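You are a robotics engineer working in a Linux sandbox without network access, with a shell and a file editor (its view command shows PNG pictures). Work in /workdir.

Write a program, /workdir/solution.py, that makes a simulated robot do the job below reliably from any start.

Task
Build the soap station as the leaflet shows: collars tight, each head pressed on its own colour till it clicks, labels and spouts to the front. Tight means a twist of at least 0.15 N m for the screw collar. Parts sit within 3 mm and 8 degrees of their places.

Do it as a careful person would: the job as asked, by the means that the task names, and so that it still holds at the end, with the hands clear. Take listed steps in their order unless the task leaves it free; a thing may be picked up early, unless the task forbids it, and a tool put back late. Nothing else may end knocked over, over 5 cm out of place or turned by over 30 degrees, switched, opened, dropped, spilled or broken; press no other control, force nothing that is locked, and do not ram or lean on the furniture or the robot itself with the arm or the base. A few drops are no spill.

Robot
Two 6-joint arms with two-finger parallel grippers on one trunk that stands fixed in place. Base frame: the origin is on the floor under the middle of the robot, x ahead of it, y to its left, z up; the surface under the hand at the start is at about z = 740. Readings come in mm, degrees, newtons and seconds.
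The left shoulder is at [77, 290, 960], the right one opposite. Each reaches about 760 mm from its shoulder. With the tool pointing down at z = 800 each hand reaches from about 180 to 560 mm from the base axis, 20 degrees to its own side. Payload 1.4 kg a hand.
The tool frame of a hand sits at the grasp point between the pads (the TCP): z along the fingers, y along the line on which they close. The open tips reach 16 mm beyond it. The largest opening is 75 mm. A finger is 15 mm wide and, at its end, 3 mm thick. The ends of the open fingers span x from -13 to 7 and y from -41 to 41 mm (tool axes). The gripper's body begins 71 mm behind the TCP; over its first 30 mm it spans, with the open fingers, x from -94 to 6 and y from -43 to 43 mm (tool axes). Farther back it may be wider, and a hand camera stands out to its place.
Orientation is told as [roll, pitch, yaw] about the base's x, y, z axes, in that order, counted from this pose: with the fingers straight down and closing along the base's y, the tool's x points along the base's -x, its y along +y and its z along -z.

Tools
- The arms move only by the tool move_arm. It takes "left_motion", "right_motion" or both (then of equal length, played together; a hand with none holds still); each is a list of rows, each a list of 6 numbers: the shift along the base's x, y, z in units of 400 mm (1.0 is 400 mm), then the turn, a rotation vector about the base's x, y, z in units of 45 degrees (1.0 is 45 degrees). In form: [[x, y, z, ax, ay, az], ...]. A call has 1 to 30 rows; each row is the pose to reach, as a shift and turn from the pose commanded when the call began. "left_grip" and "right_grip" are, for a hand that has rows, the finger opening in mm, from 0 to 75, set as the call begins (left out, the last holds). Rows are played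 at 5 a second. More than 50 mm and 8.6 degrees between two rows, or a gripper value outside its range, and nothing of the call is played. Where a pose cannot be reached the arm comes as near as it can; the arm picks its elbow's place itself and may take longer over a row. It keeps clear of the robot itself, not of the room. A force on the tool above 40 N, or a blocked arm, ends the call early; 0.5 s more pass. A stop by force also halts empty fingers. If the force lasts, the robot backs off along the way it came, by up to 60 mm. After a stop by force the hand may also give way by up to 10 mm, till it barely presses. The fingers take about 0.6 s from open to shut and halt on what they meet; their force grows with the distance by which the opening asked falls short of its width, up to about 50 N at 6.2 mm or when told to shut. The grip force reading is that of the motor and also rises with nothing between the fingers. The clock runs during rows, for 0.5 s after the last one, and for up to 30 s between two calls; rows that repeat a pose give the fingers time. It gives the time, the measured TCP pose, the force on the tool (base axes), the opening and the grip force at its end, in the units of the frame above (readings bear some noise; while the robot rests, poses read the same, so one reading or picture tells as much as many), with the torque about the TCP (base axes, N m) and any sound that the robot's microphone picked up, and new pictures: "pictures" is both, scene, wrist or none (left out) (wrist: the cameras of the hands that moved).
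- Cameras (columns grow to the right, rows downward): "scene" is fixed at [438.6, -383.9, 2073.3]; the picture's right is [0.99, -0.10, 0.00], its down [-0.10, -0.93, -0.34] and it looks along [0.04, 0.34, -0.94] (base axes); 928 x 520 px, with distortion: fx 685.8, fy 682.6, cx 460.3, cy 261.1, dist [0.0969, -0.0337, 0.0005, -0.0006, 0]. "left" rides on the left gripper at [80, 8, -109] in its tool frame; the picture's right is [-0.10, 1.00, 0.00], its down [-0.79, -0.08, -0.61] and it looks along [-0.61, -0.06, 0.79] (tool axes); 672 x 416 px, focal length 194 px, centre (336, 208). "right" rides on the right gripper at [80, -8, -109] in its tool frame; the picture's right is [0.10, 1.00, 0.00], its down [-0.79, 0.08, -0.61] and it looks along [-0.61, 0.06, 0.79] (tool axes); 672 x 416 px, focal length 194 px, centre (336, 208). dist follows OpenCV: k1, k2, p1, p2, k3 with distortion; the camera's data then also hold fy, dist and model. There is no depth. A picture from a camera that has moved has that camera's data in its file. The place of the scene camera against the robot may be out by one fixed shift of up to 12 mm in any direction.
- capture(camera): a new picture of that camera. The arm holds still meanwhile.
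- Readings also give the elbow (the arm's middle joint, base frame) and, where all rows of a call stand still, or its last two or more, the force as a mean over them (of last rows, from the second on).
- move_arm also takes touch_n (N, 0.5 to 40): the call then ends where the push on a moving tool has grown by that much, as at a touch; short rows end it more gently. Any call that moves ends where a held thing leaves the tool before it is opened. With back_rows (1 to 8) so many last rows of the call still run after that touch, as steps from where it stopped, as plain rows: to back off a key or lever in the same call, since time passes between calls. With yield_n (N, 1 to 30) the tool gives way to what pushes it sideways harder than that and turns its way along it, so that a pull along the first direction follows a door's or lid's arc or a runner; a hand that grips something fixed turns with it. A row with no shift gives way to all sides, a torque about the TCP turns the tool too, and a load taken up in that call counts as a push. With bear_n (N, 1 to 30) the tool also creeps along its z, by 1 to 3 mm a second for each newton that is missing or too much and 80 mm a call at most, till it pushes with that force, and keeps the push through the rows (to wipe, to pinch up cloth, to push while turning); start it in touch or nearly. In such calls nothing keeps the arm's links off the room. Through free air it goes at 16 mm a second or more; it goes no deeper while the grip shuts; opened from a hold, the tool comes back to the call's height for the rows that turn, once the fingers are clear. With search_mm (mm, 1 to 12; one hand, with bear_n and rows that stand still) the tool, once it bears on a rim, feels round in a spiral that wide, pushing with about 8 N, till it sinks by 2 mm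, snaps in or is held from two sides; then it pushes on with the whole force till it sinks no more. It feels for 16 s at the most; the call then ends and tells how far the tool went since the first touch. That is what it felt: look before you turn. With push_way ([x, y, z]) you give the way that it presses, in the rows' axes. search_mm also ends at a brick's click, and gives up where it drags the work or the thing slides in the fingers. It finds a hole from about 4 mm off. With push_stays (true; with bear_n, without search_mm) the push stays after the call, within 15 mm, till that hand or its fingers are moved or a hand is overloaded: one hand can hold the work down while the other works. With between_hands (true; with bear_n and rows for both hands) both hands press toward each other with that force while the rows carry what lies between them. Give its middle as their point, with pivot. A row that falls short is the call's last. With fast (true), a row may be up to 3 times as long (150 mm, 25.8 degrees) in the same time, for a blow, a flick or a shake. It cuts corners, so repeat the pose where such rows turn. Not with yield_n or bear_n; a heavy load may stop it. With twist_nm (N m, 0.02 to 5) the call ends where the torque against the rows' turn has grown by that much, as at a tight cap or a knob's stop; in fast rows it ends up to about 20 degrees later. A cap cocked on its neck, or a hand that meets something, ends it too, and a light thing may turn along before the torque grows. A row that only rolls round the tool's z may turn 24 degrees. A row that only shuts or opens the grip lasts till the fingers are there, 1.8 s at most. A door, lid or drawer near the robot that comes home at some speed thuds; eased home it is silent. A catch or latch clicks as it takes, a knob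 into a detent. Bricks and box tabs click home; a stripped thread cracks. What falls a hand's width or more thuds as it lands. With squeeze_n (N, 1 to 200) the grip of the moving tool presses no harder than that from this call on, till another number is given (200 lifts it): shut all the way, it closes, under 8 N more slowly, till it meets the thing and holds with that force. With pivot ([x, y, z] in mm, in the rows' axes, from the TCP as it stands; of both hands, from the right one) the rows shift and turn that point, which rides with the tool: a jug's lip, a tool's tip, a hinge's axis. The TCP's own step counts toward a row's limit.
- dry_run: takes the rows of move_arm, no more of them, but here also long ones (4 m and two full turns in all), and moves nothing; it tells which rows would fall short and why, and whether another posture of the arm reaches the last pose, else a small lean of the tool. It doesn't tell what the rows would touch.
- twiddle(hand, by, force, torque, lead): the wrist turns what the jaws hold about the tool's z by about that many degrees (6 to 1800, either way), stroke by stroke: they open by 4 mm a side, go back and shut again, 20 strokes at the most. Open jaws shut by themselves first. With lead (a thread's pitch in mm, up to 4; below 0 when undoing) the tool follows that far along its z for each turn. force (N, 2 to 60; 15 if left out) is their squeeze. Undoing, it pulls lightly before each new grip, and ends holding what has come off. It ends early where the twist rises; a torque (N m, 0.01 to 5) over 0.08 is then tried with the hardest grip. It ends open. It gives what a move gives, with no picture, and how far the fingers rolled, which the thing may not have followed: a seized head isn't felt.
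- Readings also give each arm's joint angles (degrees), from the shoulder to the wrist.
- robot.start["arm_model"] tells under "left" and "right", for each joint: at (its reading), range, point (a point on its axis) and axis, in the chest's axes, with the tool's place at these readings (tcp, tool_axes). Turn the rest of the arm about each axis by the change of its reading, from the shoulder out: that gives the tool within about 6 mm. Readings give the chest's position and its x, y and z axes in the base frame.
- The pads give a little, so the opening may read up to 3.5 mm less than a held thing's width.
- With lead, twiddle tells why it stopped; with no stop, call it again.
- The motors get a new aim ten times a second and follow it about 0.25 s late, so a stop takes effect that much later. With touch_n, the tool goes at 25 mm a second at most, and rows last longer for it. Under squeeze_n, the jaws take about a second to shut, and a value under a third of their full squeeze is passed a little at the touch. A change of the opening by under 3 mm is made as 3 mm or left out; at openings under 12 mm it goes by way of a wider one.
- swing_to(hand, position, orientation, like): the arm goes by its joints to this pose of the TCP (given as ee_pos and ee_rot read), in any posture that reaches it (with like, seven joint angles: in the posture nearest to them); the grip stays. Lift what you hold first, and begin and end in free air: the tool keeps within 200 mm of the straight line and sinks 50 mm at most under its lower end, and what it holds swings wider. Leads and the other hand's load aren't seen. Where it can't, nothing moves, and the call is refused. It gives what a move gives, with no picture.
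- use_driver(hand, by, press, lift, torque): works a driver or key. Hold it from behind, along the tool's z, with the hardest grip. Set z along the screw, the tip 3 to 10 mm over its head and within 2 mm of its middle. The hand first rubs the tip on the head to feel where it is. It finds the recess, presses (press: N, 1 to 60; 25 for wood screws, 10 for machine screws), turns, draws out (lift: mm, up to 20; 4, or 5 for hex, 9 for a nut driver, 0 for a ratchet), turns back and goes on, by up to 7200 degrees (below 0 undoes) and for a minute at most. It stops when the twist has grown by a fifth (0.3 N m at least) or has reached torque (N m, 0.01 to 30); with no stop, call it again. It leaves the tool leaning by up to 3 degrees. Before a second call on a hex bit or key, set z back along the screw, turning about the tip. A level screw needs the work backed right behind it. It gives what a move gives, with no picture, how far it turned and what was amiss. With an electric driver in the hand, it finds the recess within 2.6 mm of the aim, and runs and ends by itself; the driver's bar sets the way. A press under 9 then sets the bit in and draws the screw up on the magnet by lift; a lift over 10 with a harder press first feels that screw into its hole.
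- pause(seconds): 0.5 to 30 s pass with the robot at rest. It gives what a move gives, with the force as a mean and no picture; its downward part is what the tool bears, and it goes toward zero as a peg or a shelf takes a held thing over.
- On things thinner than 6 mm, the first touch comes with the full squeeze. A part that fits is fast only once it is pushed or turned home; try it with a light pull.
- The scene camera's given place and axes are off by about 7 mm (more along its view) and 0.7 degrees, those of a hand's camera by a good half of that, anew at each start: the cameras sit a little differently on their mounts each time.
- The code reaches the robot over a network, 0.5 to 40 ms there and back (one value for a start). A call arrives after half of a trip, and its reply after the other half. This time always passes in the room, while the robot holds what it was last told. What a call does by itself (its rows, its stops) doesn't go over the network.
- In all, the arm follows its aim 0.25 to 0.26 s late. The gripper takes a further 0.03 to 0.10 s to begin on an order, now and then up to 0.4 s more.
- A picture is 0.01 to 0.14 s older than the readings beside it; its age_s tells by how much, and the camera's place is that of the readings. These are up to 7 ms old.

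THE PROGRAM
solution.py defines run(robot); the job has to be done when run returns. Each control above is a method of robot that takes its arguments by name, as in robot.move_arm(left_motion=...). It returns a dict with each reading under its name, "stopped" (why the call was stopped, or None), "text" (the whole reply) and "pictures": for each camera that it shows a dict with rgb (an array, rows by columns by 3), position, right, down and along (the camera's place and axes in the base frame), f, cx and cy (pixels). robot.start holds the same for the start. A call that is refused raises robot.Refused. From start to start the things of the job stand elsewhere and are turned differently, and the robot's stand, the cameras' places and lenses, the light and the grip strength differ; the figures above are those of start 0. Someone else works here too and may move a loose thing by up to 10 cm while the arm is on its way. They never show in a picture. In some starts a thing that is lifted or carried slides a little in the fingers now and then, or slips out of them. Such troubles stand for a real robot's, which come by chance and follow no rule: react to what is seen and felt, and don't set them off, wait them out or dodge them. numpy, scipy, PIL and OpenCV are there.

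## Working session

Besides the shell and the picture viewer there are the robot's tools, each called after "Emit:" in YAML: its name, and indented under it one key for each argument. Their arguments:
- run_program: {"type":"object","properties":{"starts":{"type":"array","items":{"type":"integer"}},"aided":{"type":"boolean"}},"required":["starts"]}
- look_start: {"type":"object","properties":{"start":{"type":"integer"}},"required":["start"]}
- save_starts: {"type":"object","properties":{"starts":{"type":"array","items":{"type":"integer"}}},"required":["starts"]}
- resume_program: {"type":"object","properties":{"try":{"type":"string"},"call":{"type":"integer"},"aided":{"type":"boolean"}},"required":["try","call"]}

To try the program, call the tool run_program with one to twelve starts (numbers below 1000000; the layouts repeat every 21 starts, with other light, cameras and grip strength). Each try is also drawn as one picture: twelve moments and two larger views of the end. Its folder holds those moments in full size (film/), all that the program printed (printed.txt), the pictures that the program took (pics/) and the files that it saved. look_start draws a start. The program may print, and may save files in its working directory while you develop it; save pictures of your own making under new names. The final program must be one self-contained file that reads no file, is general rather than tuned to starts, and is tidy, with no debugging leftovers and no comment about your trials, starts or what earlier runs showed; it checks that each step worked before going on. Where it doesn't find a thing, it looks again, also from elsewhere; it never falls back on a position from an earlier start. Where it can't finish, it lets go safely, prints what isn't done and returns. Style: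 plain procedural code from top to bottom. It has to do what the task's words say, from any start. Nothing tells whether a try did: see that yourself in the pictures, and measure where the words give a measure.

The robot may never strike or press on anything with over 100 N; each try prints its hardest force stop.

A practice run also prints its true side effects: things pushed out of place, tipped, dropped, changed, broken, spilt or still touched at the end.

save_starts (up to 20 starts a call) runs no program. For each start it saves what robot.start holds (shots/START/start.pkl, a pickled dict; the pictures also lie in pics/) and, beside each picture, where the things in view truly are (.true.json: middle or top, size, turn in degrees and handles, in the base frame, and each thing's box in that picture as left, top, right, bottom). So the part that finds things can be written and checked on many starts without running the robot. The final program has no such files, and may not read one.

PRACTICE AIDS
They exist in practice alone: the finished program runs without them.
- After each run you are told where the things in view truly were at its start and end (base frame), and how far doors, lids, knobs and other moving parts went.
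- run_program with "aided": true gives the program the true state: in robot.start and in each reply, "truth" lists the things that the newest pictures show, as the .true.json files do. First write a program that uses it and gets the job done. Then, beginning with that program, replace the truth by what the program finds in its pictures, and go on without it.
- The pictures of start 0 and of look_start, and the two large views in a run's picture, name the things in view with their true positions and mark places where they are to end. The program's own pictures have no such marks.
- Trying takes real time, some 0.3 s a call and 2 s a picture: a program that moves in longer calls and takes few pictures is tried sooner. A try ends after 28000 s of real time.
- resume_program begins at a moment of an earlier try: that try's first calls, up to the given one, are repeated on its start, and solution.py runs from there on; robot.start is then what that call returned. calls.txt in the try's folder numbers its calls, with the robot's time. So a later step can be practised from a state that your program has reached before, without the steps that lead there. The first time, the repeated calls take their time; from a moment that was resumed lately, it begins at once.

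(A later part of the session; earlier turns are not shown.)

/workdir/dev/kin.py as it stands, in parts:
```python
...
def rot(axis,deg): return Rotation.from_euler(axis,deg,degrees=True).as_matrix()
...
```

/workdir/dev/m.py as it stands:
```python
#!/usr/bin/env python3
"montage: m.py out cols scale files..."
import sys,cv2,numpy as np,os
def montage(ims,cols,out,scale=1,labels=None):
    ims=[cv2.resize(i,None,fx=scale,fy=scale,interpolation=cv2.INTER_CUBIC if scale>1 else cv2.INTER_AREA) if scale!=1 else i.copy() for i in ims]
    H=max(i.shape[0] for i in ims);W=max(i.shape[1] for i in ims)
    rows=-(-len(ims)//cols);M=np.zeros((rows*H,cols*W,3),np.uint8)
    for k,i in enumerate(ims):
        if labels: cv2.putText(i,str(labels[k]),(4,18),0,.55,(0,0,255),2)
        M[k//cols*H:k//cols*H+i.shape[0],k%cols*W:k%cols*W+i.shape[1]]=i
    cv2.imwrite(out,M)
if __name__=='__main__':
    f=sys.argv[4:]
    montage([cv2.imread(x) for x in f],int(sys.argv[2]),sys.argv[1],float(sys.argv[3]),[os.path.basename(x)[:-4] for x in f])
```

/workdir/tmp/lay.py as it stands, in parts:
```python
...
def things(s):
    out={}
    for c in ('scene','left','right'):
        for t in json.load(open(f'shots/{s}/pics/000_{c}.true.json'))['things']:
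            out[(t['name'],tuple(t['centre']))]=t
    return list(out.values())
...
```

View /workdir/tmp/a.png

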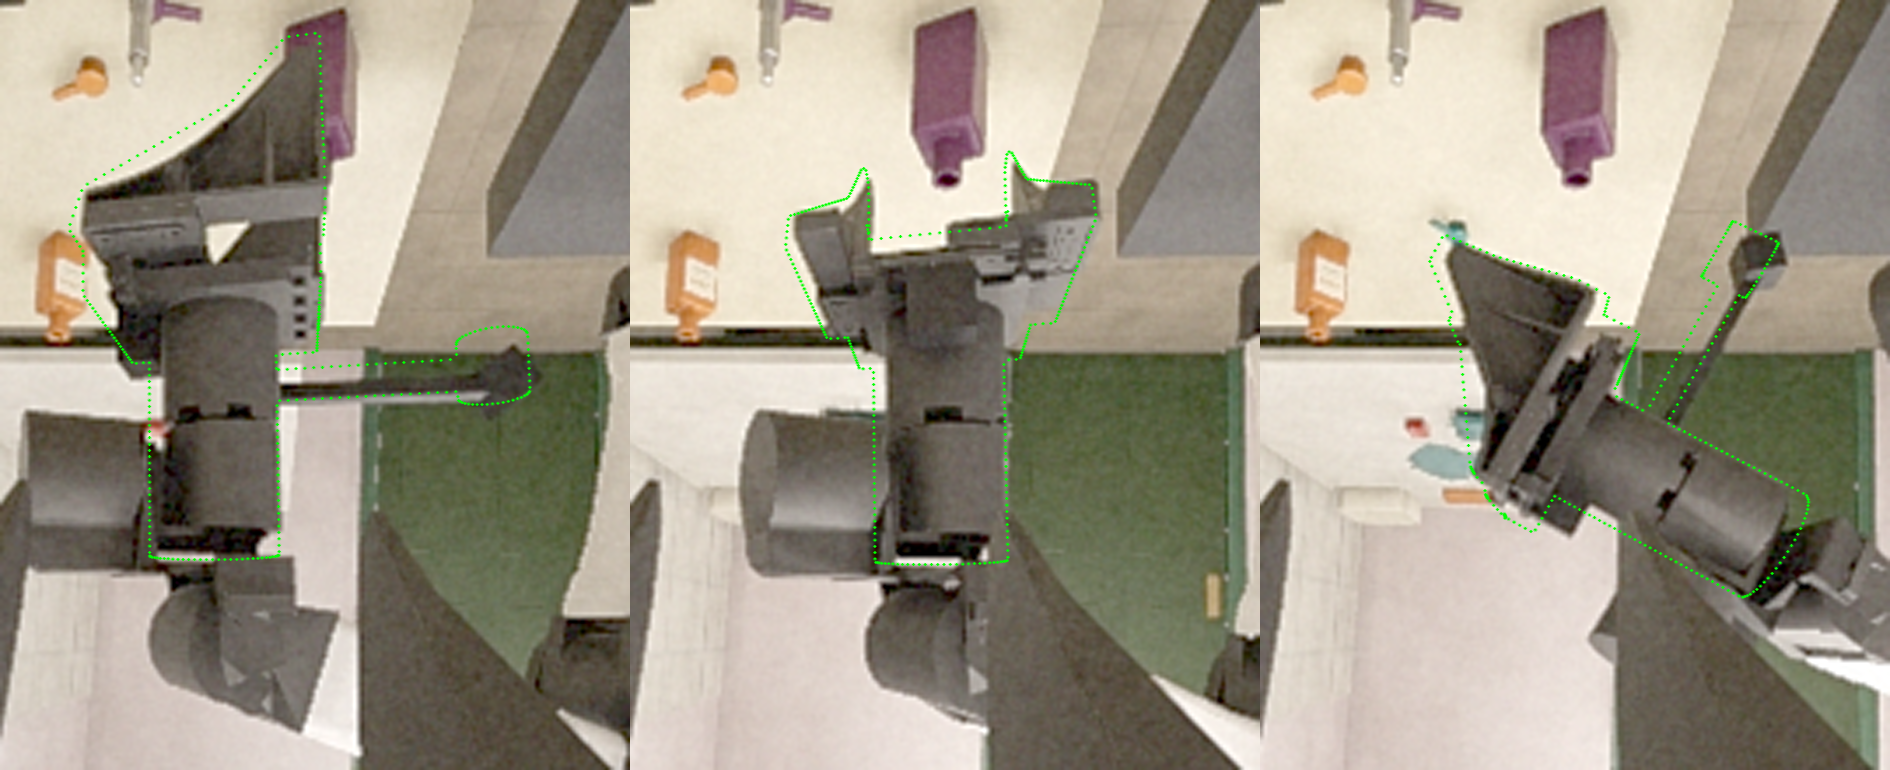

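```bash
cd /workdir; cat > tmp/r3.py <<'EOF'
import sys;sys.path.insert(0,'/workdir/dev');sys.path.insert(0,'/workdir/tmp')
from ex import *
from lay import things
from m import montage
import cv2
for s in range(21):
    T=things(s)+things(s+21 if s+21<40 else s)
    L=[t for t in T if 'leaf' in t['name']]
    if not L: print(s,'none',set(t['name'] for t in T)-set(t['name'] for t in things(1)));continue
    L=L[0];R=rot('z',L['yaw'])[:2,:2]
    d=sorted((round(np.linalg.norm(np.maximum(np.abs((np.array(t['centre'][:2])-L['centre'][:2])@R)-np.array(L['size'][:2])/2,0))),t['name']) for t in T if 'leaf' not in t['name'])
    print(s,L['centre'],L['yaw'],d[0],d[2])
montage([cv2.imread(f'shots/{s}/pics/000_{"left" if s%2 else "right"}.png')[:260] for s in range(0,30)],5,'tmp/a.png',.56,list(range(30)))
EOF
python tmp/r3.py
```

```text
0 none {'bar rest'}
1 none set()
2 none {'bar rest'}
3 none set()
4 none {'bar rest'}
5 none set()
6 none {'bar rest'}
7 none {'bar rest'}
8 none {'bar rest'}
9 none {'bar rest'}
10 none {'bar rest'}
11 none {'bar rest'}
12 none {'bar rest'}
13 none {'bar rest'}
14 none {'bar rest'}
15 none {'bar rest'}
16 none {'bar rest'}
17 none {'bar rest'}
18 none {'bar rest'}
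19 [738.0, 349.0, 873.0] -40.0 (67, 'gel bottle') (119, 'pump insert')
20 none {'bar rest'}
```

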